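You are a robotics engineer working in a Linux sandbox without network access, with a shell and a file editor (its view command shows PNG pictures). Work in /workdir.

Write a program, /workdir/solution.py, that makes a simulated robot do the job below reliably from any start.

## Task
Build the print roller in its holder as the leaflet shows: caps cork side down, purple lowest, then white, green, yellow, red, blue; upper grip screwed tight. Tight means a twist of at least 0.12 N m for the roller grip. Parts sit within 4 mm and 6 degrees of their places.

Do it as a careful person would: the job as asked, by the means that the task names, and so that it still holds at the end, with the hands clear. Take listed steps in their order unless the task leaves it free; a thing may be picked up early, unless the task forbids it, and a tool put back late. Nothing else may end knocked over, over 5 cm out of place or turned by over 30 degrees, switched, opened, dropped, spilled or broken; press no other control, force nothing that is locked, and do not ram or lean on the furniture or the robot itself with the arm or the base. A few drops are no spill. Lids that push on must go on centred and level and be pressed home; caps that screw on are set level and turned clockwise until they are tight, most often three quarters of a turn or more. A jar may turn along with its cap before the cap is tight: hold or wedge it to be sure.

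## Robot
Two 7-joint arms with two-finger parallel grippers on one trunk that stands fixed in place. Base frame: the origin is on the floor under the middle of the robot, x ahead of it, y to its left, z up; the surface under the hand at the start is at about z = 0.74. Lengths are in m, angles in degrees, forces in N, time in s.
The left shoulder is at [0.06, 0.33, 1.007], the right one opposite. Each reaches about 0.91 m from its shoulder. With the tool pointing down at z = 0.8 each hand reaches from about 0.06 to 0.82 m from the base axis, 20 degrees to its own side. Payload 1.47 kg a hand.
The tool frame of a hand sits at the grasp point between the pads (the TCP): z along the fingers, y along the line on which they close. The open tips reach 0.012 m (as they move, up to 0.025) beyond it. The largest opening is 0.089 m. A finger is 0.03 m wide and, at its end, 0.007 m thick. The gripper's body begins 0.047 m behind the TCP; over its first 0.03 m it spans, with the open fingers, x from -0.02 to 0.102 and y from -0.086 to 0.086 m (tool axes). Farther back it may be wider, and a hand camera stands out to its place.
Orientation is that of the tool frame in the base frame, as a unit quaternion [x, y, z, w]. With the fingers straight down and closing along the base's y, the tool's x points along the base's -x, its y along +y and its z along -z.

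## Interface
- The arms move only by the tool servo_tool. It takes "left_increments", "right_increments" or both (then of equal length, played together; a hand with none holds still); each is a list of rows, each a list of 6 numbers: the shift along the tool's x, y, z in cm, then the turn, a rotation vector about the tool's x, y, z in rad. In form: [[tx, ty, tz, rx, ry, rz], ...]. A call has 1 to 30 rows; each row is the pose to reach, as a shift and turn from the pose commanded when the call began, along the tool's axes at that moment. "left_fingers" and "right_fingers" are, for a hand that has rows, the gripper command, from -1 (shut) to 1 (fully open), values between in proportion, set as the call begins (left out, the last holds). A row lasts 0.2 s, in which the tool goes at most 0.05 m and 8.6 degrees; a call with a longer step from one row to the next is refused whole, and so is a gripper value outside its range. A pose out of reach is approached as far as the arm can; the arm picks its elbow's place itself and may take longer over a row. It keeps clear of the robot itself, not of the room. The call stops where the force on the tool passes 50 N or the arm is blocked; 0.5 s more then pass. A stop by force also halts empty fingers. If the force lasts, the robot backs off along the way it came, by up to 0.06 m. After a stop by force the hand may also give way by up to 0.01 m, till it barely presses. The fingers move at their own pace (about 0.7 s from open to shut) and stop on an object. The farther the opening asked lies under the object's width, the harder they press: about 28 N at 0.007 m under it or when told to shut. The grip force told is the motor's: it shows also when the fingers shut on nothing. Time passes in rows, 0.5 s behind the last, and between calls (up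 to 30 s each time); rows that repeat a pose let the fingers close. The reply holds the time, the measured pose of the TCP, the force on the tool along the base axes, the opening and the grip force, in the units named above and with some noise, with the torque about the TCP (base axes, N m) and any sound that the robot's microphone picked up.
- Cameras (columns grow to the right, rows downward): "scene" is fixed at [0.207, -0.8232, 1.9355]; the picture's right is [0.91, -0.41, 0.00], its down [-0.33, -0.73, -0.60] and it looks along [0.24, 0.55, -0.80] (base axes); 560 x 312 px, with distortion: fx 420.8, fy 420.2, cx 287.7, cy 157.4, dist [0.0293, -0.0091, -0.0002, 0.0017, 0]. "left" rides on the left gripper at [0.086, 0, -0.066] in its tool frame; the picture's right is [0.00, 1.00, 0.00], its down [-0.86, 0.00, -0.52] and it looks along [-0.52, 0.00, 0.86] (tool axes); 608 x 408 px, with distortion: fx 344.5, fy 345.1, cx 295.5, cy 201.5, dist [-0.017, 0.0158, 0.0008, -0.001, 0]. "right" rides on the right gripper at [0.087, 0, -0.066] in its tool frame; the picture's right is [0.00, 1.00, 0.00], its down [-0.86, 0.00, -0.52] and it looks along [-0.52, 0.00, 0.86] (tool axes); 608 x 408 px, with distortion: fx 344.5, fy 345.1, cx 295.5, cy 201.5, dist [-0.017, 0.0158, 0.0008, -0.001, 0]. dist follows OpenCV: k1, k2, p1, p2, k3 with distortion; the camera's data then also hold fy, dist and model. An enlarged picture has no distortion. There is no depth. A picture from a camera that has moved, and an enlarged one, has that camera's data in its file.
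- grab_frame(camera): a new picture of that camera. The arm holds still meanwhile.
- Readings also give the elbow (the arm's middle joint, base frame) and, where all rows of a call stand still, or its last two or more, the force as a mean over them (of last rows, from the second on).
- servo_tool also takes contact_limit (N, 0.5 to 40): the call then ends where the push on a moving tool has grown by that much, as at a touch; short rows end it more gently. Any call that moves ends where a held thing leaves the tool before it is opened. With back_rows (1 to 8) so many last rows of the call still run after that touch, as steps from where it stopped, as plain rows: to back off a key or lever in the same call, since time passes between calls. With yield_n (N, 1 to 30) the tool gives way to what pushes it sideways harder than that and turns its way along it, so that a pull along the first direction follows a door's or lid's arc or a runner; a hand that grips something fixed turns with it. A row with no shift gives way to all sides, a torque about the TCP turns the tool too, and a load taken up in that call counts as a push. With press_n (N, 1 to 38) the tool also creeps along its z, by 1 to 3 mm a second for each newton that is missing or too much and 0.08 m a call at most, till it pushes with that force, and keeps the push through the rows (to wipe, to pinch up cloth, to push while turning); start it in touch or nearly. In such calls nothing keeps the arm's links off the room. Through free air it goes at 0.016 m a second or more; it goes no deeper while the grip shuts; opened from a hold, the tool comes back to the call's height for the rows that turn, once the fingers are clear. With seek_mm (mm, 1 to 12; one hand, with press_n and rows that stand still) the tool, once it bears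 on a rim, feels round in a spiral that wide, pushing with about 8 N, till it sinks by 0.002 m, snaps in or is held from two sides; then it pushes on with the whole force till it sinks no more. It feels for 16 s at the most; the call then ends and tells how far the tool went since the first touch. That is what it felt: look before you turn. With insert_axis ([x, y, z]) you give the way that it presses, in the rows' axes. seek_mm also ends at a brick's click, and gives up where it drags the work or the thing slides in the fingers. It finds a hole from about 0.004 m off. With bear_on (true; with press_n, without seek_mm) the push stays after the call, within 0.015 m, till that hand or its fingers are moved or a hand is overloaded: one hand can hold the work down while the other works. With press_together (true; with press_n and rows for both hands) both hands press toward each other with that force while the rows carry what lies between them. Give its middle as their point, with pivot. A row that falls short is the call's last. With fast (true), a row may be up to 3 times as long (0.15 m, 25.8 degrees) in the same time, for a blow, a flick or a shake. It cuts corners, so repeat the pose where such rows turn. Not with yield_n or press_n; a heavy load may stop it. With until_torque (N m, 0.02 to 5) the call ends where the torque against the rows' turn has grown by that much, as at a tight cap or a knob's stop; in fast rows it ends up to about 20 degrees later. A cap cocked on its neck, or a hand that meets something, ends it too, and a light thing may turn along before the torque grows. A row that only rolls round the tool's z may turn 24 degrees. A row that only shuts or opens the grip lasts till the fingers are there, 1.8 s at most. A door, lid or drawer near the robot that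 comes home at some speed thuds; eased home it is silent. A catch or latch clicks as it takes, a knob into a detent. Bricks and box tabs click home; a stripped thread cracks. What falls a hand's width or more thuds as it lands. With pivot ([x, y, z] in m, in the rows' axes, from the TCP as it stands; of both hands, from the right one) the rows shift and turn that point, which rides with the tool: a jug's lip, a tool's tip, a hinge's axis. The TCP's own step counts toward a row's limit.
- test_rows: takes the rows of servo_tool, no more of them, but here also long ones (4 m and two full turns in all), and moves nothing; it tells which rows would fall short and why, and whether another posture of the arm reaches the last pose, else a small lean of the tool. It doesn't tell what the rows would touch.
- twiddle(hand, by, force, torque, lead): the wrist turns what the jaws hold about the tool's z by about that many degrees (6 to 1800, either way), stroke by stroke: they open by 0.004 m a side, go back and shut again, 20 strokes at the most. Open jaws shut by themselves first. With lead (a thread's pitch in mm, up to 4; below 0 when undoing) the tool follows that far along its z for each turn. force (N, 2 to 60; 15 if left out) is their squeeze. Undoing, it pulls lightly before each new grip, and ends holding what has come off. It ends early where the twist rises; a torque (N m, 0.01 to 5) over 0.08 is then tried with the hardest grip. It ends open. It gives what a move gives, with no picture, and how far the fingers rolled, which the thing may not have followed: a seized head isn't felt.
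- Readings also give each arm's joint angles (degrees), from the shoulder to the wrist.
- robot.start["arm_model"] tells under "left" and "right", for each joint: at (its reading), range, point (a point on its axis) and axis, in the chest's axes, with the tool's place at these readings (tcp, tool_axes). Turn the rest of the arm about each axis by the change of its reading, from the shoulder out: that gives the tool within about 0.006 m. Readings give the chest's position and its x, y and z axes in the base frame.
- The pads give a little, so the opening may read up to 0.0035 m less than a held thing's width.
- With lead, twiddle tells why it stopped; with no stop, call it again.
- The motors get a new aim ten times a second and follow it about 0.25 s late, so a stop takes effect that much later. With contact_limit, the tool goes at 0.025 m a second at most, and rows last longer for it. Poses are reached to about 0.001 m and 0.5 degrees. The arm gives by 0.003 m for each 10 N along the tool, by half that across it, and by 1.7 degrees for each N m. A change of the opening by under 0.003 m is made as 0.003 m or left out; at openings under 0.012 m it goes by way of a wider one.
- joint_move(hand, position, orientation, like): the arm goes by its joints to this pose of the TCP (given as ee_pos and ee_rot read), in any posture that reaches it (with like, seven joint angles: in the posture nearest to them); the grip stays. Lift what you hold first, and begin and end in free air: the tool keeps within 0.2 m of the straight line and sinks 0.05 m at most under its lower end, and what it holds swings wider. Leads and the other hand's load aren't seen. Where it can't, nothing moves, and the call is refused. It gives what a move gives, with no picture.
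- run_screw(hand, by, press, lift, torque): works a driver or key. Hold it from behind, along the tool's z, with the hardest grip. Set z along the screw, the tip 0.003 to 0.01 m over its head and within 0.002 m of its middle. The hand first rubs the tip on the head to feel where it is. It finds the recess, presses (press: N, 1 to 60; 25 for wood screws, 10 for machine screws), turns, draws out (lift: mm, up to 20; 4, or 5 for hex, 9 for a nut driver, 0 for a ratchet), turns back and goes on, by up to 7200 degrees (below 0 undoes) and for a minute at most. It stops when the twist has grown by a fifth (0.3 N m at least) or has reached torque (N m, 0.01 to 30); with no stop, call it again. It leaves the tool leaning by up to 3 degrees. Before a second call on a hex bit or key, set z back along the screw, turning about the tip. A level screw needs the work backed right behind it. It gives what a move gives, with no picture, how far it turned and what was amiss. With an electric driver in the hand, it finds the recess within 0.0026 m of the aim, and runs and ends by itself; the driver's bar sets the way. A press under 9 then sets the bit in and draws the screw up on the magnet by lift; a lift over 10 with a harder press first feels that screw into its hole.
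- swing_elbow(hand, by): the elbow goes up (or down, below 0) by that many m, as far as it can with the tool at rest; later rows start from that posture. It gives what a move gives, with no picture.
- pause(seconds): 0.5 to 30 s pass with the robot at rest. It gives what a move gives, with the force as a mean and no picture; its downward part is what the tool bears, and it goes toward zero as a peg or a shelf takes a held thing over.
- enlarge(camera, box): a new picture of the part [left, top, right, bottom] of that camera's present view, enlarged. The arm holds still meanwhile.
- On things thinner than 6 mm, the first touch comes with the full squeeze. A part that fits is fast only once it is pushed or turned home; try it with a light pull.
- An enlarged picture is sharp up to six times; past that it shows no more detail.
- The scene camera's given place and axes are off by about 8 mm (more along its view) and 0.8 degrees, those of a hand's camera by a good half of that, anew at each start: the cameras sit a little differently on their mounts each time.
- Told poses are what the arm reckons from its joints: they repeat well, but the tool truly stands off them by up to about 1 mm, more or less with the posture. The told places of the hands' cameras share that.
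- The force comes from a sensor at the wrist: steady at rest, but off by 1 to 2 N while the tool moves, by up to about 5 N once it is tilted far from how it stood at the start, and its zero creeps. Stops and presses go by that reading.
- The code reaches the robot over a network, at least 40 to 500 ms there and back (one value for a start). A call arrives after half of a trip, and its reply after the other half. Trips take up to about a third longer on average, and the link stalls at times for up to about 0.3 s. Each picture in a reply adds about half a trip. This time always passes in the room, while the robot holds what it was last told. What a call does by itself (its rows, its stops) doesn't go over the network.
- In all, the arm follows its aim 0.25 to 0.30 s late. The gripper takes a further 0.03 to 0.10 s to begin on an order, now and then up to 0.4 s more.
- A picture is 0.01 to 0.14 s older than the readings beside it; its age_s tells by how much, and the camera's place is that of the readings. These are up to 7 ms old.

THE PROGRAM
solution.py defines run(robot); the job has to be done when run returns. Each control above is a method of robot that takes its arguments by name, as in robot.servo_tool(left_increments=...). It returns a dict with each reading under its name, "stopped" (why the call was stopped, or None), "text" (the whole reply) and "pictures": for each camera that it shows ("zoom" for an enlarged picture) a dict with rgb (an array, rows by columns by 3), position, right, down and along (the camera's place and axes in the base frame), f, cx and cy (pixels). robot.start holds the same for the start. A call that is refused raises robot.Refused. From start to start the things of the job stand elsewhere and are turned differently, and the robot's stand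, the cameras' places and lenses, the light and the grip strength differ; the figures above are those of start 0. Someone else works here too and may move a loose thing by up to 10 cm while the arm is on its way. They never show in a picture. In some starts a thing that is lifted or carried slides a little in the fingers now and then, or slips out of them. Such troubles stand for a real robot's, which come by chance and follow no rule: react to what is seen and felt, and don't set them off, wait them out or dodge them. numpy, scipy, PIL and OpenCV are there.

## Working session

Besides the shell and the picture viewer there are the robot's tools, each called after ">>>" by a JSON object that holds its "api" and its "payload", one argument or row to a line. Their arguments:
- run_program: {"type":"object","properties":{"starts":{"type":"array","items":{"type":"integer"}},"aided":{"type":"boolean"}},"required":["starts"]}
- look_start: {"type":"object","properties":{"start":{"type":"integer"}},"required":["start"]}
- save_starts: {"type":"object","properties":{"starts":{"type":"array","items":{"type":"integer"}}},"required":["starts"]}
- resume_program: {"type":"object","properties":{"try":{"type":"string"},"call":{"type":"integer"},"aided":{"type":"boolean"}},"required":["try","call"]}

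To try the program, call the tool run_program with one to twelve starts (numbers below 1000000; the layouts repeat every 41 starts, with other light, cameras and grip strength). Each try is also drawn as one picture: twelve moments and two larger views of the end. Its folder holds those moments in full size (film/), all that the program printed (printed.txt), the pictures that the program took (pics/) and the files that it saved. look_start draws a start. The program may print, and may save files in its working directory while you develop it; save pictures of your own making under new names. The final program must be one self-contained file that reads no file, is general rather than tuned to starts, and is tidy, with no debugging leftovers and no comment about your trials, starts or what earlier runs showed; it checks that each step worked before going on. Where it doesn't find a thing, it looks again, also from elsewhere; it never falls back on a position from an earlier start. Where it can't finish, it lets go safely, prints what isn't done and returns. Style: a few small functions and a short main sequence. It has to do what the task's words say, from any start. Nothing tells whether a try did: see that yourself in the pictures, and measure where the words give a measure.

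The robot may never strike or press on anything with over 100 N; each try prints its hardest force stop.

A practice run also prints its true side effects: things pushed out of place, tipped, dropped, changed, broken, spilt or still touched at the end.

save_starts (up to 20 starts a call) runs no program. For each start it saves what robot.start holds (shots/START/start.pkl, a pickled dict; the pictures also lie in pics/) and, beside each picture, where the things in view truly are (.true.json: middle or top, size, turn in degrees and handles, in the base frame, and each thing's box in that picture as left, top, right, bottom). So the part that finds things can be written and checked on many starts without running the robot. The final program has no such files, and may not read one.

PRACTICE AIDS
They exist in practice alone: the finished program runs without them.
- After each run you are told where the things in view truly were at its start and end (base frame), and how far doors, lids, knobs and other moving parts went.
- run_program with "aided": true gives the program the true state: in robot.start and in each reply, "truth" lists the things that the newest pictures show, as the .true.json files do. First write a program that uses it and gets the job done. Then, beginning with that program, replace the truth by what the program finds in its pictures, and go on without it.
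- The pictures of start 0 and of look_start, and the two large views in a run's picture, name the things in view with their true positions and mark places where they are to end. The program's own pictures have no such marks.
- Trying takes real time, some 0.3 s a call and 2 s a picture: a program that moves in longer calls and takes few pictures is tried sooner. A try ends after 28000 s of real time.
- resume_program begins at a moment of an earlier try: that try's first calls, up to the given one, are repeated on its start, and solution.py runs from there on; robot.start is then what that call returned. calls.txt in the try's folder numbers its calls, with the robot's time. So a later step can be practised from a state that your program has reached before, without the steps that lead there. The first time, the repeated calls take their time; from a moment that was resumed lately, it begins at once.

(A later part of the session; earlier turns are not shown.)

```bash
cd /workdir && wc -l src/*.py && cat src/a_geom.py src/b_shape.py src/c_view.py
```

```text
   71 src/a_geom.py
  125 src/b_shape.py
  127 src/c_view.py
  197 src/d_find.py
  210 src/e_arm.py
  196 src/f_bench.py
  391 src/g_hand.py
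   86 src/h_main.py
 1403 total
import functools
import heapq
import itertools

import cv2
import numpy as np
from scipy.optimize import least_squares
from scipy.spatial.transform import Rotation

MM = 0.001
DEG = np.pi / 180
UP = np.array([0.0, 0.0, 1.0])


# ---------------------------------------------------------------- poses (4 x 4 matrices)

def frame(rotation=None, at=(0, 0, 0)):
    pose = np.eye(4)
    if rotation is not None:
        pose[:3, :3] = rotation
    pose[:3, 3] = at
    return pose


def shift(x=0.0, y=0.0, z=0.0):
    return frame(at=(x, y, z))


def rotation_by(vector):
    return cv2.Rodrigues(np.asarray(vector, float))[0]


def turn(axis, degrees):
    return frame(rotation_by(np.eye(3)["xyz".index(axis)] * degrees * DEG))


def nudge(step):
    """The pose of a six-vector: a shift, then a rotation vector."""
    return frame(rotation_by(step[3:]), step[:3])


def as_step(pose):
    return np.r_[pose[:3, 3], Rotation.from_matrix(pose[:3, :3]).as_rotvec()]


def inverse(pose):
    return frame(pose[:3, :3].T, -pose[:3, :3].T @ pose[:3, 3])


def distance(pose, other):
    """How far two poses are apart; a turn counts as the way of a point 8 cm out."""
    step = as_step(inverse(pose) @ other)
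    return np.linalg.norm(step[:3]) + 0.08 * np.linalg.norm(step[3:])


def carried(pose, points):
    return np.asarray(points) @ pose[:3, :3].T + pose[:3, 3]


def heading(vector):
    return np.arctan2(vector[1], vector[0]) / DEG


def wrapped(angle, period=360.0):
    return (angle + period / 2) % period - period / 2


def leaning(azimuth, lean):
    """Fingers down, leaning toward the azimuth, with the camera on the upper side."""
    return turn("z", azimuth) @ turn("y", -lean) @ turn("x", 180)


# ---------------------------------------------------------------- shapes (drawn in mm)

def polygon(radius, corners):
    angles = np.arange(corners) * 2 * np.pi / corners
    return radius * MM * np.column_stack([np.cos(angles), np.sin(angles)])


def circle(diameter):
    return polygon(diameter / 2, 48)


def hexagon(across_flats):
    return polygon(across_flats / np.sqrt(3), 6)


def rectangle(x0, x1, y0, y1):
    return np.array([[x0, y0], [x1, y0], [x1, y1], [x0, y1]]) * MM


class Prism:
    """A convex outline drawn up along z, with or without a hole through it."""

    def __init__(self, outline, low, high, hole=None):
        self.outline, self.low, self.high = outline, low * MM, high * MM
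        self.hole = None if hole is None else Prism(hole, low, high)
        sides = np.roll(outline, -1, 0) - outline
        normals = np.column_stack([sides[:, 1], -sides[:, 0], 0 * sides[:, 0]])
        normals /= np.linalg.norm(normals, axis=1, keepdims=True)
        self.limits = np.r_[(normals[:, :2] * outline).sum(1), self.high, -self.low]
        self.normals = np.vstack([normals, UP, -UP])

    def crossed(self, starts, ways):
        """The share of each ray that runs through material."""
        rate = ways @ self.normals.T + 1e-12
        reach = (self.limits - starts @ self.normals.T) / rate
        share = np.where(rate > 0, reach, 1).min(1).clip(max=1) - np.where(rate < 0, reach, 0).max(1)
        return share.clip(0) - (self.hole.crossed(starts, ways) if self.hole else 0)

    def distance(self, points):
        beyond = points @ self.normals.T - self.limits
        aside, along = beyond[:, :-2].max(1), beyond[:, -2:].max(1)
        return np.hypot(aside.clip(0), along.clip(0)) + np.maximum(aside, along).clip(max=0)

    def long_edges(self, eye):
        corners = self.outline
        if len(corners) > 6:
            radius = np.linalg.norm(corners[0])
            aside = np.arccos(radius / max(radius, np.linalg.norm(eye[:2])))
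            angles = heading(eye) * DEG + np.array([-aside, aside])
            corners = radius * np.column_stack([np.cos(angles), np.sin(angles)])
        long = self.high - self.low > 15 * MM
        return [(np.r_[c, self.low], np.r_[c, self.high]) for c in corners if long]


class Shape:
    """Prisms along z, and the rims (outline, z) that show as edges on them."""

    def __init__(self, prisms, rims=()):
        self.prisms = [Prism(*prism) for prism in prisms]
        self.rims = [np.column_stack([outline, np.full(len(outline), z * MM)]) for outline, z in rims]
        self.length = max(prism.high for prism in self.prisms)
        self.radius = max(np.linalg.norm(prism.outline, axis=1).max() for prism in self.prisms)
        self.middle = self.length / 2 * UP

    def distance(self, points):
        return np.min([prism.distance(points) for prism in self.prisms], 0)

    def hides(self, points, eye):
        ways = eye - points
        crossed = np.max([prism.crossed(points, ways) for prism in self.prisms], 0)
        return crossed * np.linalg.norm(ways, axis=1) > 0.3 * MM

    @functools.cache
    def inner_points(self):
        points = np.mgrid[-81:82:3, -60:61:3, 3:self.length / MM:4].reshape(3, -1).T * MM
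        clear = [prism.hole.distance(points) > 2 * MM for prism in self.prisms if prism.hole]
        points = points[np.all([self.distance(points) < -2 * MM] + clear, 0)]
        return points[::len(points) // 200 + 1]

    def edges(self, eye):
        """Points on the edges that show from the eye, and their directions."""
        lines = [line for rim in self.rims for line in zip(rim, np.roll(rim, -1, 0))]
        lines += [line for prism in self.prisms for line in prism.long_edges(eye)]
        first, last = np.array(lines).transpose(1, 0, 2)
        lengths = np.linalg.norm(last - first, axis=1)
        counts = np.clip(np.round(lengths / (1.2 * MM)), 1, 24).astype(int)
        line = np.repeat(np.arange(len(counts)), counts)
        share = np.concatenate([(np.arange(n) + 1) / (n + 1) for n in counts])
        points = first[line] + share[:, None] * (last - first)[line]
        shown = ~self.hides(points, eye)
        return points[shown], ((last - first) / lengths[:, None])[line][shown]


def box(x0, x1, y0, y1, z0, z1):
    return Shape([(rectangle(x0, x1, y0, y1), z0, z1)])


def washer(outline, hole, height):
    return Shape([(outline, 0, height, hole)], itertools.product([outline, hole], [0, height]))


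PLATE = rectangle(-40, 40, -60, 60)
HOLDER = Shape([(PLATE, 0, 8), (circle(52.2), 8, 45.3, hexagon(22.7))],
               [(PLATE, 0), (PLATE, 8), (circle(52.2), 8), (circle(52.2), 45.7), (hexagon(22.7), 45.2)])
HANDLE, ROD = (hexagon(22.1), 1.2, 70), (circle(7.6), 70, 199)
AXLE = Shape([HANDLE, ROD, (circle(7), 199, 208)],
             [(hexagon(22.1), 1.2), (hexagon(22.1), 70), (circle(7.6), 70), (circle(5.5), 209)])
CORE = Shape([(circle(36.1), 0, 8), (hexagon(16), 8, 127.7), (hexagon(13.4), 127.7, 129)],
             [(circle(36.1), 0), (circle(36.1), 8), (hexagon(16), 8), (hexagon(16), 127.7),
              (hexagon(13.4), 129), (circle(8.6), 129)])
CAP = Shape([(circle(40.2), 0, 2, hexagon(16.75)), (circle(39.3), 2, 11.8, hexagon(16.75))],
            [(circle(40.2), 0), (circle(39.3), 11.7), (hexagon(16.75), 0), (hexagon(16.75), 12)])
RING = washer(circle(31.1), circle(19.25), 8)
DISC = washer(circle(36.2), hexagon(16.8), 8)
GRIP = Shape([(hexagon(22.1), 0, 68.6), (hexagon(19.1), 68.6, 70.1)],
             [(hexagon(22.1), 0), (circle(8.4), 0), (hexagon(22.1), 68.6), (hexagon(19.1), 70.1)])

REST = Shape([(rectangle(-80, 80, -25, 25), 0, 19)], [(rectangle(-80, 80, -25, 25), 5)])
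BOTTLE_CAP = Shape([(circle(31), 0, 13)], [(circle(30), 12)])
TOPS = {HOLDER: HOLDER,
        AXLE: Shape([(circle(7.6), 150, 199), (circle(7), 199, 208)], [(circle(7), 207), (circle(5.5), 209)]),
        CORE: Shape([(hexagon(16), 100, 127.7), (hexagon(13.4), 127.7, 129)],
                    [(hexagon(16), 127.7), (hexagon(13.4), 129), (circle(8.6), 129)])}
GRIP_HOLE = Shape([(hexagon(22.1), 0, 1)], [(circle(8.4), 0)])

# ---------------------------------------------------------------- fitting shapes to pictures

class View:
    """A picture without distortion, with its camera's pose and the things that stand in its way."""

    def __init__(self, picture, mount_error, screens=()):
        self.f, self.centre = picture["f"], np.array([picture["cx"], picture["cy"]])
        self.rgb = picture["rgb"]
        if "dist" in picture:
            plain = np.array([[self.f, 0, self.centre[0]], [0, self.f, self.centre[1]], [0, 0, 1]])
            lens = plain.copy()
            lens[1, 1] = picture["fy"]
            self.rgb = cv2.undistort(self.rgb, lens, np.asarray(picture["dist"], float), None, plain)
        axes = np.column_stack([picture["right"], picture["down"], picture["along"]])
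        self.told = frame(Rotation.from_matrix(axes).as_matrix(), picture["position"])
        self.pose = self.told @ mount_error
        self.screens = list(screens)

    def project(self, points):
        local = carried(inverse(self.pose), points)
        return self.centre + self.f * local[..., :2] / np.maximum(local[..., 2:], 1e-3)

    def shows(self, points):
        pixels = self.project(points)
        shown = ((pixels > 4) & (pixels < np.array(self.rgb.shape[1::-1]) - 5)).all(1)
        for thing in self.screens:
            back = inverse(thing.pose)
            shown &= ~thing.shape.hides(carried(back, points), carried(back, self.pose[:3, 3]))
        return shown

    def pixels_per_m(self, point):
        return self.f / max(carried(inverse(self.pose), point)[2], 0.02)

    def sample(self, image, pixels):
        pixels = np.asarray(pixels, np.float32)
        return cv2.remap(image, pixels[..., 0], pixels[..., 1], cv2.INTER_LINEAR,
                         borderMode=cv2.BORDER_REPLICATE)

    def outline(self, shape, pose):
        """The shape's visible edge points (in its own frame), their pixels and their normals."""
        points, ways = shape.edges(carried(inverse(pose), self.pose[:3, 3]))
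        shown = self.shows(carried(pose, points))
        points, ways = points[shown], ways[shown]
        pixels = self.project(carried(pose, points))
        along = self.project(carried(pose, points + 0.1 * MM * ways)) - pixels
        along /= np.linalg.norm(along, axis=1, keepdims=True) + 1e-12
        return points, pixels, along[:, ::-1] * [1, -1]

    def smooth(self, blur):
        """The picture on a scale that evens out light and shade, and the grain of its gradient."""
        image = cv2.GaussianBlur(np.sqrt(self.rgb.astype(np.float32) + 4), (0, 0), blur)
        grain = np.median(np.linalg.norm(image[::4, 2::4] - image[::4, :-2:4], axis=2)) / 2
        return image, max(grain, 0.004)


def best_overlap(view, shape, guesses, reach):
    """Slides each guess across the picture, up to reach, to where its edges match best."""
    scale = view.pixels_per_m(carried(guesses[0], shape.middle))
    stride = max(1.0, 0.4 * MM * scale, reach * scale / 20)
    image, grain = view.smooth(stride)
    dy, dx = np.gradient(image, axis=(0, 1))
    tensor = np.dstack([(dx * dx).sum(2), (dx * dy).sum(2), (dy * dy).sum(2)])
    span = np.arange(-int(reach * scale / stride), int(reach * scale / stride) + 1) * stride
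    moves = np.array(list(itertools.product(span, span)))
    best = (-1.0, guesses[0])
    for guess in guesses:
        points, pixels, normals = view.outline(shape, guess)
        if len(points) < 8:
            continue
        xx, xy, yy = view.sample(tensor, pixels[:, None] + moves).transpose(2, 0, 1)
        nx, ny = normals[:, :1], normals[:, 1:]
        across = xx * nx * nx + 2 * xy * nx * ny + yy * ny * ny
        whole = xx + yy + (3 * grain) ** 2
        scores = ((across / whole) ** 4 * whole ** 0.2).mean(0)
        if scores.max() > best[0]:
            depth = carried(inverse(view.pose), carried(guess, points))[:, 2].mean()
            move = view.pose[:3, :2] @ moves[scores.argmax()] * depth / view.f
            best = (scores.max(), shift(*move) @ guess)
    return best[1]


def edge_offsets(view, image, pixels, normals, window):
    """For each pixel, how far along its normal the likeliest edge lies, and how strong it is."""
    steps = np.arange(-int(window) - 2, int(window) + 3)
    along = normals[:, ::-1] * [1, -1]
    line = pixels[:, None] + steps[:, None] * normals[:, None]
    profile = np.mean([view.sample(image, line + k * along[:, None]) for k in (-1.5, 0, 1.5)], 0)
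    slope = np.linalg.norm(profile[:, 2:] - profile[:, :-2], axis=2) / 2
    before, here, after = slope[:, :-2], slope[:, 1:-1], slope[:, 2:]
    peaks = np.where((here >= before) & (here > after), here, 0)
    pick = np.arange(len(pixels)), (np.sqrt(peaks) * np.exp(-(steps[2:-2] / window) ** 2)).argmax(1)
    bend = np.minimum(before[pick] - 2 * here[pick] + after[pick], -1e-9)
    fraction = np.clip((before[pick] - after[pick]) / (2 * bend), -0.5, 0.5)
    return steps[2:-2][pick[1]] + fraction, peaks[pick]


def fit_edges(view, shape, start, expected, pivot, spread):
    """Refines a pose, held near the expected one by the spread (mm, degrees) along the pivot's axes.

    Returns the pose and the share of the shape's visible edges that the picture confirms."""
    def pose_at(step):
        return pivot @ nudge(step) @ inverse(pivot) @ expected

    spread = np.asarray(spread) * np.repeat([MM, DEG], 3)
    scale = view.pixels_per_m(carried(start, shape.middle))
    image, grain = view.smooth(max(0.8, 0.08 * MM * scale))
    step = as_step(inverse(pivot) @ start @ inverse(expected) @ pivot)
    for width in (1.6, 1.2, 0.9, 0.7, 0.5, 0.4, 0.4):
        points, pixels, normals = view.outline(shape, pose_at(step))
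        if len(points) < 12:
            return start, 0.0
        window = max(2.0, width * MM * scale)
        offsets, strength = edge_offsets(view, image, pixels, normals, window)
        trust = strength ** 2 / (strength ** 2 + (4 * grain) ** 2)
        moved = [view.project(carried(pose_at(step + d), points)) for d in np.eye(6) * 1e-5]
        rates = np.column_stack([((m - pixels) * normals).sum(1) for m in moved]) / 1e-5
        noise = max(1.0, 0.3 * MM * scale)
        change = np.zeros(6)
        for _ in range(4):
            misses = offsets - rates @ change
            weights = trust / (1 + (misses / (0.4 * window)) ** 2) ** 2 / noise ** 2
            normal = rates.T @ (rates * weights[:, None]) + np.diag(spread ** -2.0)
            change = np.linalg.solve(normal, rates.T @ (weights * offsets) - step / spread ** 2)
        step += change
    confirmed = (np.abs(misses) < max(1.0, 0.35 * MM * scale)) & (strength > 3 * grain)
    return pose_at(step), confirmed.mean()
```

```bash
cd /workdir && cat src/d_find.py src/e_arm.py
```

```text
# ---------------------------------------------------------------- finding things on the table

TABLE = 0.74
CELL = 2 * MM
ANY = (-99, 999)
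TINTS = {  # ranges of hue, saturation, and brightness against the table around
    "purple": ((245, 290), (0.3, 1), ANY), "white": (ANY, (0, 0.22), (1.2, 99)),
    "green": ((110, 165), (0.3, 1), ANY), "yellow": ((39, 70), (0.2, 1), ANY),
    "red": ((-20, 13), (0.35, 1), ANY), "blue": ((195, 240), (0.3, 1), ANY),
    "wood": ((17, 63), (0.17, 0.66), ANY), "dark": (ANY, (0, 0.35), (0, 0.78))}


class Stance:
    """A way for a thing to rest: its pose at the origin, its tinted patches, and what it lies on."""

    def __init__(self, pose, patches, yaws=(0,), on=()):
        self.pose, self.patches, self.yaws, self.on = pose, patches, yaws, list(on)

    @functools.cache
    def stencil(self, shape):
        """Weights, seen from above, that are positive on the shape and negative on a band round it."""
        span = np.arange(-60, 61) * CELL
        back = inverse(self.pose)
        points = carried(back, [(x, y, -MM) for x in span for y in span])
        inside = shape.hides(points, carried(back, 9 * UP)).reshape(len(span), -1).astype(np.float32)
        band = cv2.dilate(inside, np.ones((9, 9))) - cv2.dilate(inside, np.ones((3, 3)))
        edge = 60 - int(np.hypot(*(np.argwhere(band) - 60).T).max().clip(max=60))
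        return (inside / inside.sum() - band / band.sum())[edge:121 - edge, edge:121 - edge]


class Kind:
    """A kind of thing, with its width between the fingers (mm) and the stances that only a fall brings about."""

    def __init__(self, name, shape, stances=(), width=0, upsets=()):
        self.name, self.shape, self.width = name, shape, width * MM
        self.stances, self.upsets = list(stances), list(upsets)


class Thing:
    def __init__(self, kind, pose):
        self.kind, self.shape, self.pose = kind, kind.shape, pose

    @property
    def middle(self):
        return carried(self.pose, self.shape.middle)

    def distance(self, points):
        return self.shape.distance(carried(inverse(self.pose), points))

    def balls(self, low=0.0, high=None):
        """Balls (x, y, z, radius) that cover the thing between these heights on its axis."""
        heights = np.linspace(low, high or self.shape.length, int(self.shape.length / 0.02) + 2)
        return np.column_stack([carried(self.pose, np.outer(heights, UP)), np.full(len(heights), self.shape.radius)])


def upright(shape, tint, yaws=(0,)):
    return Stance(np.eye(4), [(tint, shape)], yaws)


def lying(patches, height, middle, dip, step, on=()):
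    """The axis along x and a flat up, with the point at middle on the axis at this height (mm)."""
    pose = shift(z=height * MM) @ turn("y", 90 + dip) @ turn("z", 30) @ shift(z=-middle * MM)
    return Stance(pose, patches, range(0, 360, step), on)


def cap_kind(tint):
    overturned = Stance(shift(z=CAP.length) @ turn("x", 180), [("wood", washer(circle(37), hexagon(16.75), 6))])
    return Kind(f"{tint} cap", CAP, [upright(CAP, tint)], 41, [lying([(tint, CAP)], 20, 6, 0, 10), overturned])


AXLE_PATCHES = [("wood", Shape([HANDLE])), ("white", Shape([ROD]))]
KINDS = {kind.name: kind for kind in [
    Kind("holder", HOLDER, [upright(Shape([(PLATE, 0, 8, circle(56))]), "blue", range(-90, 90, 10))]),
    Kind("axle rest", REST, [upright(REST, "wood", range(0, 180, 4))]),
    Kind("axle", AXLE, [lying(AXLE_PATCHES, 23, 104.5, 0, 3, [REST]), lying(AXLE_PATCHES, 11, 104.5, 0, 3)], 25),
    Kind("core", CORE, [upright(CORE, "dark"), lying([("dark", CORE)], 13.3, 64.5, 4.7, 5)], 16),
    Kind("upper grip", GRIP, [lying([("wood", GRIP)], 11, 35, 0, 10), upright(GRIP, "wood")], 22),
    *map(cap_kind, ["purple", "white", "green", "yellow", "red", "blue"]),
    Kind("cork ring", RING, [upright(RING, "wood")], 31),
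    Kind("end disc", DISC, [upright(DISC, "dark")], 36),
    Kind("bottle cap", BOTTLE_CAP, [upright(BOTTLE_CAP, tint) for tint in ("white", "yellow", "purple")])]}


class Plan:
    """The table from above, as a wide view shows it; rows run along x and columns along y."""

    def __init__(self, view):
        self.view = view
        grid = np.mgrid[0.22:1.05:CELL, -0.75:0.75:CELL].transpose(1, 2, 0)
        points = np.dstack([grid, np.full(grid.shape[:2], TABLE + 10 * MM)])
        coarse = view.shows(points[::4, ::4].reshape(-1, 3)).reshape(points[::4, ::4, 0].shape)
        rows, columns = np.nonzero(coarse)
        crop = np.s_[4 * rows.min():4 * rows.max(), 4 * columns.min():4 * columns.max()]
        self.points, self.shown = points[crop], coarse.repeat(4, 0).repeat(4, 1)[crop]
        rgb = view.sample(cv2.GaussianBlur(view.rgb, (0, 0), 0.6), view.project(self.points))
        table = np.median(rgb[self.shown], 0)
        self.grey = np.where(self.shown, rgb.mean(2), table.mean())
        hue, saturation, _ = cv2.split(cv2.cvtColor((rgb / table).astype(np.float32), cv2.COLOR_RGB2HSV))
        around = cv2.medianBlur(self.grey.astype(np.uint8), 41)
        colours = (hue + 30) % 360 - 30, saturation, self.grey / (around + 1.0)
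        self.tinted = {tint: np.all([(low <= value) & (value <= high) for value, (low, high) in zip(colours, ranges)],
                                    0).astype(np.float32) * self.shown for tint, ranges in TINTS.items()}

    def matches(self, stance):
        """The scores and poses of the places where the stance's patches match."""
        scores = np.mean([[cv2.filter2D(self.tinted[tint], -1, turned(stance.stencil(shape), yaw),
                                        borderType=cv2.BORDER_CONSTANT) for yaw in stance.yaws]
                          for tint, shape in stance.patches], 0)
        best = scores.max(0)
        while best.max() > 0.45:
            row, column = np.unravel_index(best.argmax(), best.shape)
            yaw = stance.yaws[scores[:, row, column].argmax()]
            yield best[row, column], shift(*self.points[row, column, :2], TABLE) @ turn("z", yaw) @ stance.pose
            best[max(0, row - 12):row + 13, max(0, column - 12):column + 13] = 0

    def cover(self, stance, pose):
        """The share of each patch that has its tint here, for the patches in sight."""
        eye, corner = self.view.pose[:3, 3], self.points[0, 0]
        for tint, shape in stance.patches:
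            points = carried(pose, shape.inner_points())
            points = points[self.view.shows(points)]
            if len(points) > 0.7 * len(shape.inner_points()):
                seen = eye + (points - eye) * (corner[2] - eye[2]) / (points[:, 2:] - eye[2])
                yield self.view.sample(self.tinted[tint], (seen - corner)[None, :, 1::-1] / CELL).mean()

    def lines(self, mask, length):
        """The points of the mask that lie in straight runs of this length (x, y in cells)."""
        inner = cv2.erode(self.shown.astype(np.uint8), np.ones((7, 7)), borderValue=0)
        wide = cv2.dilate(inner * (mask > 0), np.ones((3, 3)))
        return self.points[cv2.morphologyEx(wide, cv2.MORPH_OPEN, np.ones(length), borderValue=0) > 0]


def turned(image, degrees):
    middle = (len(image) - 1) / 2
    return cv2.warpAffine(image, cv2.getRotationMatrix2D((middle, middle), degrees, 1), image.shape)


def fit_resting(view, shape, pose, reach, yaws=(0,)):
    """Fits a thing that rests near this pose; returns its pose and the confirmed share of its edges."""
    middle = shift(*carried(pose, shape.middle))
    start = best_overlap(view, shape, [middle @ turn("z", yaw) @ inverse(middle) @ pose for yaw in yaws], reach)
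    expected = shift(z=pose[2, 3] - start[2, 3]) @ start
    return fit_edges(view, shape, start, expected, shift(*carried(start, shape.middle)), [5, 5, 0.3, 0.2, 0.2, 5])


def fit_fallen(view, thing):
    """Fits a thing that may lean, or lie higher than was thought; returns its pose and the confirmed share."""
    shape, middle, fits = thing.shape, shift(*thing.middle), []
    for rise, azimuth in itertools.product((2 * MM, 10 * MM), range(0, 360, 60)):
        tilt = turn("z", azimuth) @ turn("y", min(12, 0.8 / shape.length)) @ turn("z", -azimuth)
        guess = shift(z=rise) @ middle @ tilt @ inverse(middle) @ thing.pose
        pose = best_overlap(view, shape, [guess @ turn("z", roll) for roll in range(0, 60, 10)], 15 * MM)
        for _ in range(3):
            pose, share = fit_edges(view, shape, pose, pose, shift(*carried(pose, shape.middle)), [5] * 6)
        fits.append((pose, share))
    return max(fits, key=lambda fit: fit[1])


def spot(plans, kind, count, known, least=0.2, fallen=False):
    """Up to count things of this kind that match at least so well, the surest first, apart from the known things.

    A fallen one may also be upset, or lie on a wider thing."""
    def beneath(thing, others):
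        return [other.shape for other in others if other.distance(thing.middle[None]) < 8 * MM]

    sightings, found = [], []
    for plan, stance in itertools.product(plans if count > 0 else [], kind.stances + kind.upsets * fallen):
        for score, pose in itertools.islice(plan.matches(stance), 12 if fallen else count + 3):
            yaws = range(0, 60, 10) if len(stance.yaws) == 1 else (-3, 0, 3)
            pose, share = fit_resting(plan.view, kind.shape, pose, 8 * MM, yaws)
            covers = [cover for other in plans for cover in other.cover(stance, pose)]
            worth = score * share * np.sum(covers) / (len(covers) + 0.1) * (0.7 if stance in kind.stances[1:] else 1)
            under = beneath(Thing(kind, pose), known)
            if worth > least and (all(shape.radius > kind.shape.radius for shape in under) if fallen else under == stance.on):
                sightings.append((worth, Thing(kind, pose)))
    for worth, thing in sorted(sightings, key=lambda sighting: -sighting[0]):
        if not beneath(thing, found):
            thing.worth = worth
            found.append(thing)
    return found[:count]


def leaflet_foot(plans, holder):
    """Points (x, y) on the leaflets' lower edges: long, sharp steps from the table to white."""
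    steps = [plan.lines(np.roll(plan.grey, -2, 0) > 1.3 * np.roll(plan.grey, 2, 0).clip(np.median(plan.grey)), (1, 40))
             for plan in plans]
    points = np.vstack(steps)[:, :2]
    points = np.unique(points[points[:, 0] > holder.middle[0] + 0.14].round(2), axis=0)
    return points[points[:, 0] < points[:, 0].min(initial=9) + 0.05]


def wall_side(plans):
    """The y of the wooden trim where the table meets the wall on the left."""
    trim = np.vstack([plan.lines(plan.tinted["wood"], (100, 1)) for plan in plans])[:, 1]
    return trim[trim > 0.42].min(initial=0.68)

# ---------------------------------------------------------------- the arms

class Trouble(Exception):
    """A step did not work."""


HOME = np.array([3, -42, 0, 110, 0, 75, 0]) * DEG
CAMERA = shift(0.086, 0, -0.066) @ turn("y", -31.1) @ turn("z", 90)
FULL_OPENING = 0.089


def tip_length(opening):
    """How far the finger tips reach beyond the TCP; they swing forward as they close."""
    return np.sqrt(0.054 ** 2 - ((opening - 0.018) / 2) ** 2) - 0.029


def finger_shape(opening):
    gap, tip = opening / 2 / MM, tip_length(opening) / MM
    blocks = [(15.5, 0, 7.5, tip - 45, tip + 0.5), (9, 7, 13, tip - 45, tip - 7), (11, 2, 40, -70, tip - 38)]
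    return Shape([(rectangle(-half, half, *sorted([side * (gap + inner), side * (gap + outer)])), low, high)
                  for half, inner, outer, low, high in blocks for side in (-1, 1)])


def hand_balls(opening):
    """Balls (x, y, z, radius) that cover the hand, in the tool frame."""
    gap, tip = opening / 2 / MM, tip_length(opening) / MM
    half = [(x, gap + 4, tip - back, 4.5) for x in (-10.5, 0, 10.5) for back in (4.5, 14, 26, 38)]
    half += [(0, gap + 8, tip - 24, 9), (0, gap + 10, tip - 44, 13), (0, gap + 28, -66, 18),
             (0, 30, -70, 25), (0, 22, -100, 32), (0, 14, -130, 38)]
    middle = [(0, 0, -70, 25), (-40, 0, -83, 21), (-40, 0, -103, 21), (88, 0, -68, 22), (66, 0, -85, 11),
              (48, 0, -98, 11), (0, 0, -165, 55), (0, 0, -210, 52), (0, 0, -250, 52)]
    return np.array(half + [(x, -y, z, radius) for x, y, z, radius in half] + middle) * MM


def placed(pose, balls):
    return np.column_stack([carried(pose, balls[:, :3]), balls[:, 3]])


class Chain:
    """An arm's kinematics, from the model that the robot tells."""

    def __init__(self, start, side):
        model = start["arm_model"][side]
        chest = frame(np.array(start["chest axes"]).T, start["chest position"])
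        self.zero, self.range = np.array(model["at"]) * DEG, np.array(model["range"]) * DEG
        self.points = carried(chest, model["point"])
        self.axes = np.array(model["axis"]) @ chest[:3, :3].T
        self.axes /= np.linalg.norm(self.axes, axis=1, keepdims=True)
        self.tool = chest @ frame(np.array(model["tool_axes"]).T, model["tcp"])
        self.shoulder = self.points[0]

    def forward(self, joints):
        """The tool's pose, and each joint's point and axis."""
        pose, points, axes = np.eye(4), [], []
        for point, axis, angle in zip(self.points, self.axes, joints - self.zero):
            points.append(pose[:3, :3] @ point + pose[:3, 3])
            axes.append(pose[:3, :3] @ axis)
            swing = rotation_by(axis * angle)
            pose = pose @ frame(swing, point - swing @ point)
        return pose @ self.tool, np.array(points), np.array(axes)

    def solve(self, target, joints, ease=0.0):
        """Joints near the given ones that reach the target, or None. Ease draws them to a plain posture."""
        low, high = self.range[:, 0] + 6 * DEG, self.range[:, 1] - 6 * DEG
        low[3] = 27 * DEG
        for count in range(60):
            pose, points, axes = self.forward(joints)
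            miss = np.r_[target[:3, 3] - pose[:3, 3], 0.2 * cv2.Rodrigues(target[:3, :3] @ pose[:3, :3].T)[0][:, 0]]
            easing = ease if count < 25 else 0.0
            if not easing and np.linalg.norm(miss) < 0.2 * MM:
                return joints
            rates = np.vstack([np.cross(axes, pose[:3, 3] - points).T, 0.2 * axes.T])
            back = rates.T @ np.linalg.inv(rates @ rates.T + 1e-5 * np.eye(6))
            pull = -easing * joints * [0.3, 0, 1, 0, 0.3, 0, 0.1]
            change = back @ miss + pull - back @ (rates @ pull)
            joints = np.clip(joints + change * min(1, 0.3 / np.abs(change).max()), low, high)
        return None

    def postures(self, target):
        """Elbow-up postures that reach the target, the plainest first."""
        way = target[:3, 3] - 0.247 * target[:3, 2] - self.shoulder
        if np.linalg.norm(way) > 0.725:
            return
        swing = heading(way) * self.axes[0, 2]
        for roll, bend in ((0, 30), (0, -30), (80, 50), (-80, 50), (140, 60), (-140, 60)):
            seed = np.array([swing, 15, 0, 110, roll, bend, 0]) * DEG
            pose, _, axes = self.forward(seed)
            twist = np.arctan2(np.cross(pose[:3, 1], target[:3, 1]) @ axes[6], pose[:3, 1] @ target[:3, 1])
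            seed[6] = np.clip(twist, -160 * DEG, 160 * DEG)
            joints = self.solve(target, seed, ease=0.3)
            if joints is not None and (abs(joints / DEG - [0, 0, 0, 0, roll, 0, 0])[:5:2] < [110, 75, 100]).all():
                yield joints

    def balls(self, joints, hand):
        """Balls that cover the forearm and the hand."""
        pose, points, _ = self.forward(joints)
        forearm = np.column_stack([np.linspace(points[3], points[5], 6), np.linspace(0.075, 0.06, 6)])
        return np.vstack([forearm, placed(pose, hand)])


class Arm:
    """One arm with its hand and camera; it keeps the last readings and the pose last commanded."""

    def __init__(self, robot, side):
        self.robot, self.side = robot, side
        self.chain = Chain(robot.start, side)
        self.mount, self.mount_error = CAMERA, np.eye(4)
        self.waiting = self.chain.balls(HOME, hand_balls(FULL_OPENING))
        self.held, self.in_hand = None, None
        self.note(robot.start)

    def note(self, reply, aim=None):
        def read(name):
            return np.array(reply[f"{self.side}_{name}"], float)

        self.pose = frame(Rotation.from_quat(read("ee_rot")).as_matrix(), read("ee_pos"))
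        self.joints, self.opening = read("joint angles") * DEG, float(read("opening"))
        self.force = read("ft_force")
        arrived = aim is not None and not reply["stopped"] and distance(self.pose, aim) < 3 * MM
        self.aim = aim if arrived else self.pose
        return reply

    def balls(self, joints):
        """Balls that cover the forearm, the hand and what it holds."""
        load = [Thing(self.held.kind, self.in_hand).balls()] if self.held else []
        return self.chain.balls(joints, np.vstack([hand_balls(self.opening)] + load))

    def play(self, poses, opening=None, **options):
        """Moves the tool through these poses; returns why it stopped, or None."""
        if opening is not None:
            options[f"{self.side}_fingers"] = float(np.clip(2 * opening / FULL_OPENING - 1, -1, 1))
        for first in range(0, len(poses), 30):
            batch = poses[first:first + 30]
            rows = [as_step(inverse(self.aim) @ pose) * [100, 100, 100, 1, 1, 1] for pose in batch]
            options[f"{self.side}_increments"] = np.array(rows).tolist()
            stopped = self.note(self.robot.servo_tool(**options), batch[-1])["stopped"]
            if stopped:
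                return stopped
        return None

    def slide(self, target, pace=0.03, **options):
        """Moves the tool in a straight line, by pace a row; returns why it stopped, or None."""
        start, step = self.aim, as_step(inverse(self.aim) @ target)
        count = int(max(np.linalg.norm(step[:3]) / pace, np.linalg.norm(step[3:]) / (6 * DEG))) + 1
        stopped = self.play([start @ nudge(step * (k + 1) / count) for k in range(count)], **options)
        if stopped:
            done = as_step(inverse(start) @ self.pose)[:3] @ step[:3] / (step[:3] @ step[:3] + 1e-12)
            self.aim = start @ nudge(step * np.clip(done, 0, 1))
        return stopped

    def rock(self, point, degrees):
        """Rolls the tool once round a cone about the point while it pushes down a little."""
        pivot, start = shift(*point), self.aim
        rolls = [np.array([np.cos(k * np.pi / 6), np.sin(k * np.pi / 6), np.sin(k * np.pi / 3)]) * min(1, k / 2, 8 - k / 2)
                 for k in range(17)]
        self.play([shift(z=-4 * MM) @ pivot @ frame(rotation_by(roll * degrees * DEG)) @ inverse(pivot) @ start
                   for roll in rolls])
        self.aim = shift(z=-4 * MM) @ start

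    def settle(self, target):
        """Comes down on the target from above, and again until the readings agree with it."""
        for _ in range(5):
            self.slide(shift(z=8 * MM) @ target)
            self.slide(target, pace=5 * MM)
            if np.linalg.norm((self.pose - target)[:2, 3]) < 0.45 * MM:
                return
            self.aim = frame(self.aim[:3, :3], self.pose[:3, 3])

    def weigh(self):
        """The downward force on the tool at rest."""
        self.note(self.robot.pause(seconds=1), self.aim)
        return -self.force[2]

    def set_fingers(self, opening):
        self.play([self.aim] * 2, opening)

    def swing(self, joints):
        """Goes by the joints to a posture; returns why it stopped, or None."""
        target = self.chain.forward(joints)[0]
        try:
            reply = self.robot.joint_move(hand=self.side, position=target[:3, 3].tolist(), like=(joints / DEG).tolist(),
                                          orientation=Rotation.from_matrix(target[:3, :3]).as_quat().tolist())
            return self.note(reply, target)["stopped"]
        except self.robot.Refused:  # as where two joints line up: the same way then goes in rows
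            way = np.linspace(self.joints, joints, int(abs(joints - self.joints).sum() / (4 * DEG)) + 2)
            return self.play([self.chain.forward(posture)[0] for posture in way[1:]])

    def look(self, at=None, screens=()):
        """A picture from the hand's camera, enlarged on the balls (x, y, z, radius) if any are given."""
        if at is None:
            picture = self.robot.grab_frame(camera=self.side)["pictures"][self.side]
        else:
            picture = self.robot.enlarge(camera=self.side, box=self.box_round(np.array(at)))["pictures"]["zoom"]
        view = View(picture, self.mount_error, screens)
        view.tool = view.told @ inverse(self.mount)
        view.screens.append(Thing(Kind("fingers", finger_shape(self.opening)), view.tool))
        return view

    def box_round(self, balls):
        picture = self.robot.start["pictures"][self.side]
        size = np.array(picture["rgb"].shape[1::-1])
        local = carried(inverse(self.pose @ self.mount @ self.mount_error), balls[:, :3])
        pixels = np.array([picture["cx"], picture["cy"]]) + picture["f"] * local[:, :2] / local[:, 2:]
        radii = picture["f"] * balls[:, 3:] / local[:, 2:]
        low, high = (pixels - radii).min(0), (pixels + radii).max(0)
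        half = size * np.clip(((high - low) / size).max(), 1 / 6, 0.98) / 2
        middle = np.clip((low + high) / 2, half, size - half)
        return [int(edge) for edge in np.r_[middle - half, middle + half]]
```

```bash
cd /workdir && cat src/f_bench.py
```

```text
# ---------------------------------------------------------------- the bench: what stands where, and moving about it

SURVEY = [(x, side * y) for side in (1, -1) for x, y in [(0.56, 0.03), (0.68, 0.28), (0.46, 0.28)]]
WIDER_SURVEY = [(x, side * y) for side in (1, -1) for x, y in [(0.38, 0.1), (0.72, 0.1), (0.74, 0.33), (0.5, 0.36)]]


class Bench:
    def __init__(self, robot):
        self.arms = [Arm(robot, "left"), Arm(robot, "right")]
        self.loose, self.built = [], []
        self.failed = []  # the tool's poses in the grasps that did not work
        self.sought = []  # the place over the part that was last sought
        self.floor = TABLE + CORE.length  # until the first survey, anything may stand up to this height
        self.foot, self.wall = np.zeros((0, 2)), 0.46

    def clearance(self, balls, ignore=()):
        """The least gap between the balls and the room or its things."""
        points, radii = balls[:, :3], balls[:, 3]
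        x, y, z = points.T
        leaflets = np.maximum(0.85 * (self.foot[:, :1] + 0.6 * (z - TABLE) - x), abs(self.foot[:, 1:] - y) - 5 * MM)
        above = z - self.floor + np.where(radii < 5 * MM, 8 * MM, 0)  # finger tips may skim the table
        gaps = [above, self.wall - y, leaflets.min(0, initial=9)]
        for thing in self.loose + self.built:
            bounds = np.linalg.norm(points - thing.middle, axis=1) - thing.shape.length / 2 - thing.shape.radius
            if thing not in ignore and (bounds - radii).min() < 0.06:
                gaps.append(thing.distance(points))
        return (np.min(gaps, 0) - radii).min()

    def room(self, arm, balls, ignore=()):
        """The clearance of an arm's balls, also from the other arm where that waits."""
        other = next(other for other in self.arms if other is not arm).waiting
        between = np.linalg.norm(balls[:, None, :3] - other[:, :3], axis=2) - balls[:, 3:] - other[:, 3]
        return min(self.clearance(balls, ignore), between.min() - 0.01)

    def passable(self, arm, route, drift):
        """Whether the straight ways in joint space between these postures are free; long swings may drift so far."""
        ends = [self.room(arm, arm.balls(route[k])) for k in (0, -1)]
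        for leg, (first, last) in enumerate(zip(route, route[1:])):
            sweep = abs(last - first).max()
            for share in np.linspace(0, 1, int(sweep * 40) + 2):
                least = min(0.02, ends[0] + 0.04 * (leg + share), ends[1] + 0.04 * (len(route) - 1 - leg - share))
                least += drift * min(1, 2 * sweep * min(share, 1 - share))
                if self.room(arm, arm.balls(first + share * (last - first))) < least - 6 * MM:
                    return False
        return True

    def route(self, arm, goal):
        """The postures on the arm's lowest free way to the goal, or None."""
        for via, drift, height in itertools.product(([], [HOME]), (0.04, 0.02, 0), (0, 0.86, 0.93, 1.0, 1.07, 1.14)):
            stops = [raised(arm, arm.joints, height), *via, raised(arm, goal, height), goal]
            stops = [stop for stop, before in zip(stops, [arm.joints] + stops) if stop is not before]
            if self.passable(arm, [arm.joints] + stops, drift):
                return stops
        return None

    def travel(self, arm, goal):
        """Takes the arm to a posture, with the other arm out of the way."""
        for other in self.arms:
            if other is not arm and goal is not HOME and abs(other.joints - HOME).max() > 15 * DEG:
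                self.travel(other, HOME)
        stops = self.route(arm, goal)
        if stops is None:
            raise Trouble(f"the {arm.side} arm has no free way")
        for stop in stops:
            stopped = arm.swing(stop)
            if stopped:
                raise Trouble(f"the {arm.side} arm was stopped on its way: {stopped}")

    def posture(self, arm, poses, ignore=(), opening=None, margin=2 * MM):
        """Joints for the first pose, from which the tool can slide through the others; or None."""
        hand = hand_balls(opening or arm.opening)
        for first in itertools.islice(arm.chain.postures(poses[0]), 2):
            joints = first
            for pose in poses:
                joints = arm.chain.solve(pose, joints)
                if joints is None:
                    break
                balls = arm.chain.balls(joints, hand)
                if self.room(arm, balls, ignore) < margin or (balls @ [0, 1, 0, 1.5]).max() > self.wall:
                    break
            else:
                return first
        return None

    def views_from(self, arm, places):
        """Wide views straight down from those of the places (x, y) that lie on the arm's side."""
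        for x, y in places:
            joints = self.posture(arm, [shift(x, y, 1.09) @ leaning(0, 31)]) if y * arm.chain.shoulder[1] > 0 else None
            if joints is not None:
                self.travel(arm, joints)
                yield arm.look(screens=self.built[1:])

    def look_at(self, balls, ways):
        """An enlarged view of the balls from the first of these offsets that a camera can reach."""
        point = balls[:, :3].mean(0)
        arms = sorted(self.arms, key=lambda arm: np.linalg.norm(arm.pose[:3, 3] - point))
        for arm, way, aside, lean in itertools.product(arms, ways, (0, -30, 30, -60, 60), (45, 31, 58, 15, 0)):
            tool = leaning(heading(point - arm.chain.shoulder) + aside, lean)
            right, down, ahead = -(tool @ CAMERA)[:3, :3].T @ way
            if abs(right) < 0.55 * ahead and -0.4 * ahead < down < 0.05 * ahead:
                joints = self.posture(arm, [shift(*point + way - (tool @ CAMERA)[:3, 3]) @ tool], margin=0.02)
                if joints is not None and self.route(arm, joints):
                    self.travel(arm, joints)
                    return arm.look(balls)
        raise Trouble("no camera gets a clear view")

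    def survey(self, names):
        """Looks the table over for the named parts and for what else stands on it; if parts lack, from more places."""
        plans, holder = [], self.built[:1]
        for places in (SURVEY + self.sought, WIDER_SURVEY):
            plans += [Plan(view) for arm in self.arms for view in self.views_from(arm, places)]
            if self.floor > TABLE:
                self.floor, self.foot, self.wall = TABLE, leaflet_foot(plans, holder[0]), wall_side(plans)
            self.loose = spot(plans, KINDS["axle rest"], 1, holder)
            for name, kind in KINDS.items():
                self.loose += spot(plans, kind, names.count(name), holder + self.loose, 0.4)
            for thing in self.parts(names[0]) if self.sought else ():
                self.examine(thing)
            for name in names:
                if len(self.parts(name)) < names.count(name):
                    guesses = spot(plans, KINDS[name], 3, holder + self.loose, 0.12, fallen=True)
                    self.loose += itertools.islice(filter(self.examine, guesses), 1)
            self.loose += spot(plans, KINDS["bottle cap"], 9, holder + self.loose)
            if all(len(self.parts(name)) == names.count(name) for name in names):
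                break

    def parts(self, name):
        """The loose things of this name: one that lies on another first, then those near the holder."""
        things = [thing for thing in self.loose if thing.kind.name == name]
        return sorted(things, key=lambda thing: np.linalg.norm(thing.middle - self.built[0].middle) - 100 * thing.middle[2])

    def examine(self, thing):
        """Looks closely at a part that may have fallen, from the side away from the holder; returns whether it is there."""
        away = heading(thing.middle - self.built[0].middle)
        ways = [carried(turn("z", away + aside), [0.11, 0, 0.18]) for aside in sorted(range(-180, 180, 45), key=abs)]
        try:
            view = self.look_at(thing.balls() + [0, 0, 0, 20 * MM], ways)
        except Trouble:
            return False
        view.screens += self.built[1:]
        resting, fallen = fit_resting(view, thing.shape, thing.pose, 15 * MM, range(-30, 30, 3)), fit_fallen(view, thing)
        pose, share = fallen if fallen[1] > resting[1] + 0.07 else resting
        if share > 0.6:
            thing.pose = pose
        return share > 0.6


def raised(arm, joints, height):
    """The posture with the tool lifted to this height, and drawn in as far as that needs."""
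    pose = arm.chain.forward(joints)[0]
    inward = (arm.chain.shoulder - pose[:3, 3]) * [1, 1, 0]
    for share in (0, 0.07, 0.15) if pose[2, 3] < height - 0.02 else ():
        lifted = arm.chain.solve(shift(*inward * share) @ shift(z=height - pose[2, 3]) @ pose, joints)
        if lifted is not None:
            return lifted
    return joints


def calibrate(bench, arm):
    """Finds the holder, and from its looks on several sides how the hand's camera truly sits."""
    sightings = (spot([Plan(view)], KINDS["holder"], 1, []) for view in bench.views_from(arm, SURVEY + WIDER_SURVEY))
    holder = next(itertools.chain.from_iterable(sightings), None)
    if holder is None:
        raise Trouble("the holder is not in sight")
    top, views, seen, mounts = carried(holder.pose, HOLDER.length * UP), [], [], []
    for aside, lean in ((-45, 12), (45, 12), (35, 50), (0, 31), (-35, 50)):
        tool = leaning(heading(top - arm.chain.shoulder) + aside, lean)
        eye = top - (tool @ CAMERA)[:3, :3] @ [0, -0.03, 0.26]
        joints = bench.posture(arm, [shift(*eye - (tool @ CAMERA)[:3, 3]) @ tool])
        if joints is not None:
            bench.travel(arm, joints)
            view = arm.look(holder.balls())
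            depths = [shift(*view.pose[:3, 2] * depth * MM) @ holder.pose for depth in range(-18, 19, 4)]
            pose = best_overlap(view, HOLDER, depths, 12 * MM)
            for _ in range(2):
                pose, share = fit_edges(view, HOLDER, pose, pose, pose, [8, 8, 8, 2, 2, 2])
            if share > 0.65:
                views.append(view)
                seen.append(inverse(view.pose) @ pose)
                mounts.append(as_step(inverse(CAMERA) @ inverse(arm.pose) @ view.told))
    if len(views) < 3:
        raise Trouble(f"the {arm.side} camera does not show the holder well")

    def stand(values):
        return shift(*holder.pose[:3, 3]) @ nudge(np.r_[values[6:9], 0, 0, values[9] + heading(holder.pose[:3, 0]) * DEG])

    def misses(values):
        steps = [as_step(inverse(stand(values)) @ view.told @ nudge(values[:6]) @ pose) for view, pose in zip(views, seen)]
        return np.r_[(np.array(steps) / np.repeat([0.5 * MM, 0.1 * DEG], 3)).ravel(),
                     values[:6] / np.repeat([5 * MM, 0.5 * DEG], 3), (stand(values)[2, 3] - TABLE) / (0.5 * MM)]

    values = least_squares(misses, np.zeros(10), x_scale=MM, loss="soft_l1").x
    arm.mount, arm.mount_error = CAMERA @ nudge(np.mean(mounts, 0)), nudge(values[:6])
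    bench.built = [Thing(holder.kind, stand(values))]
```

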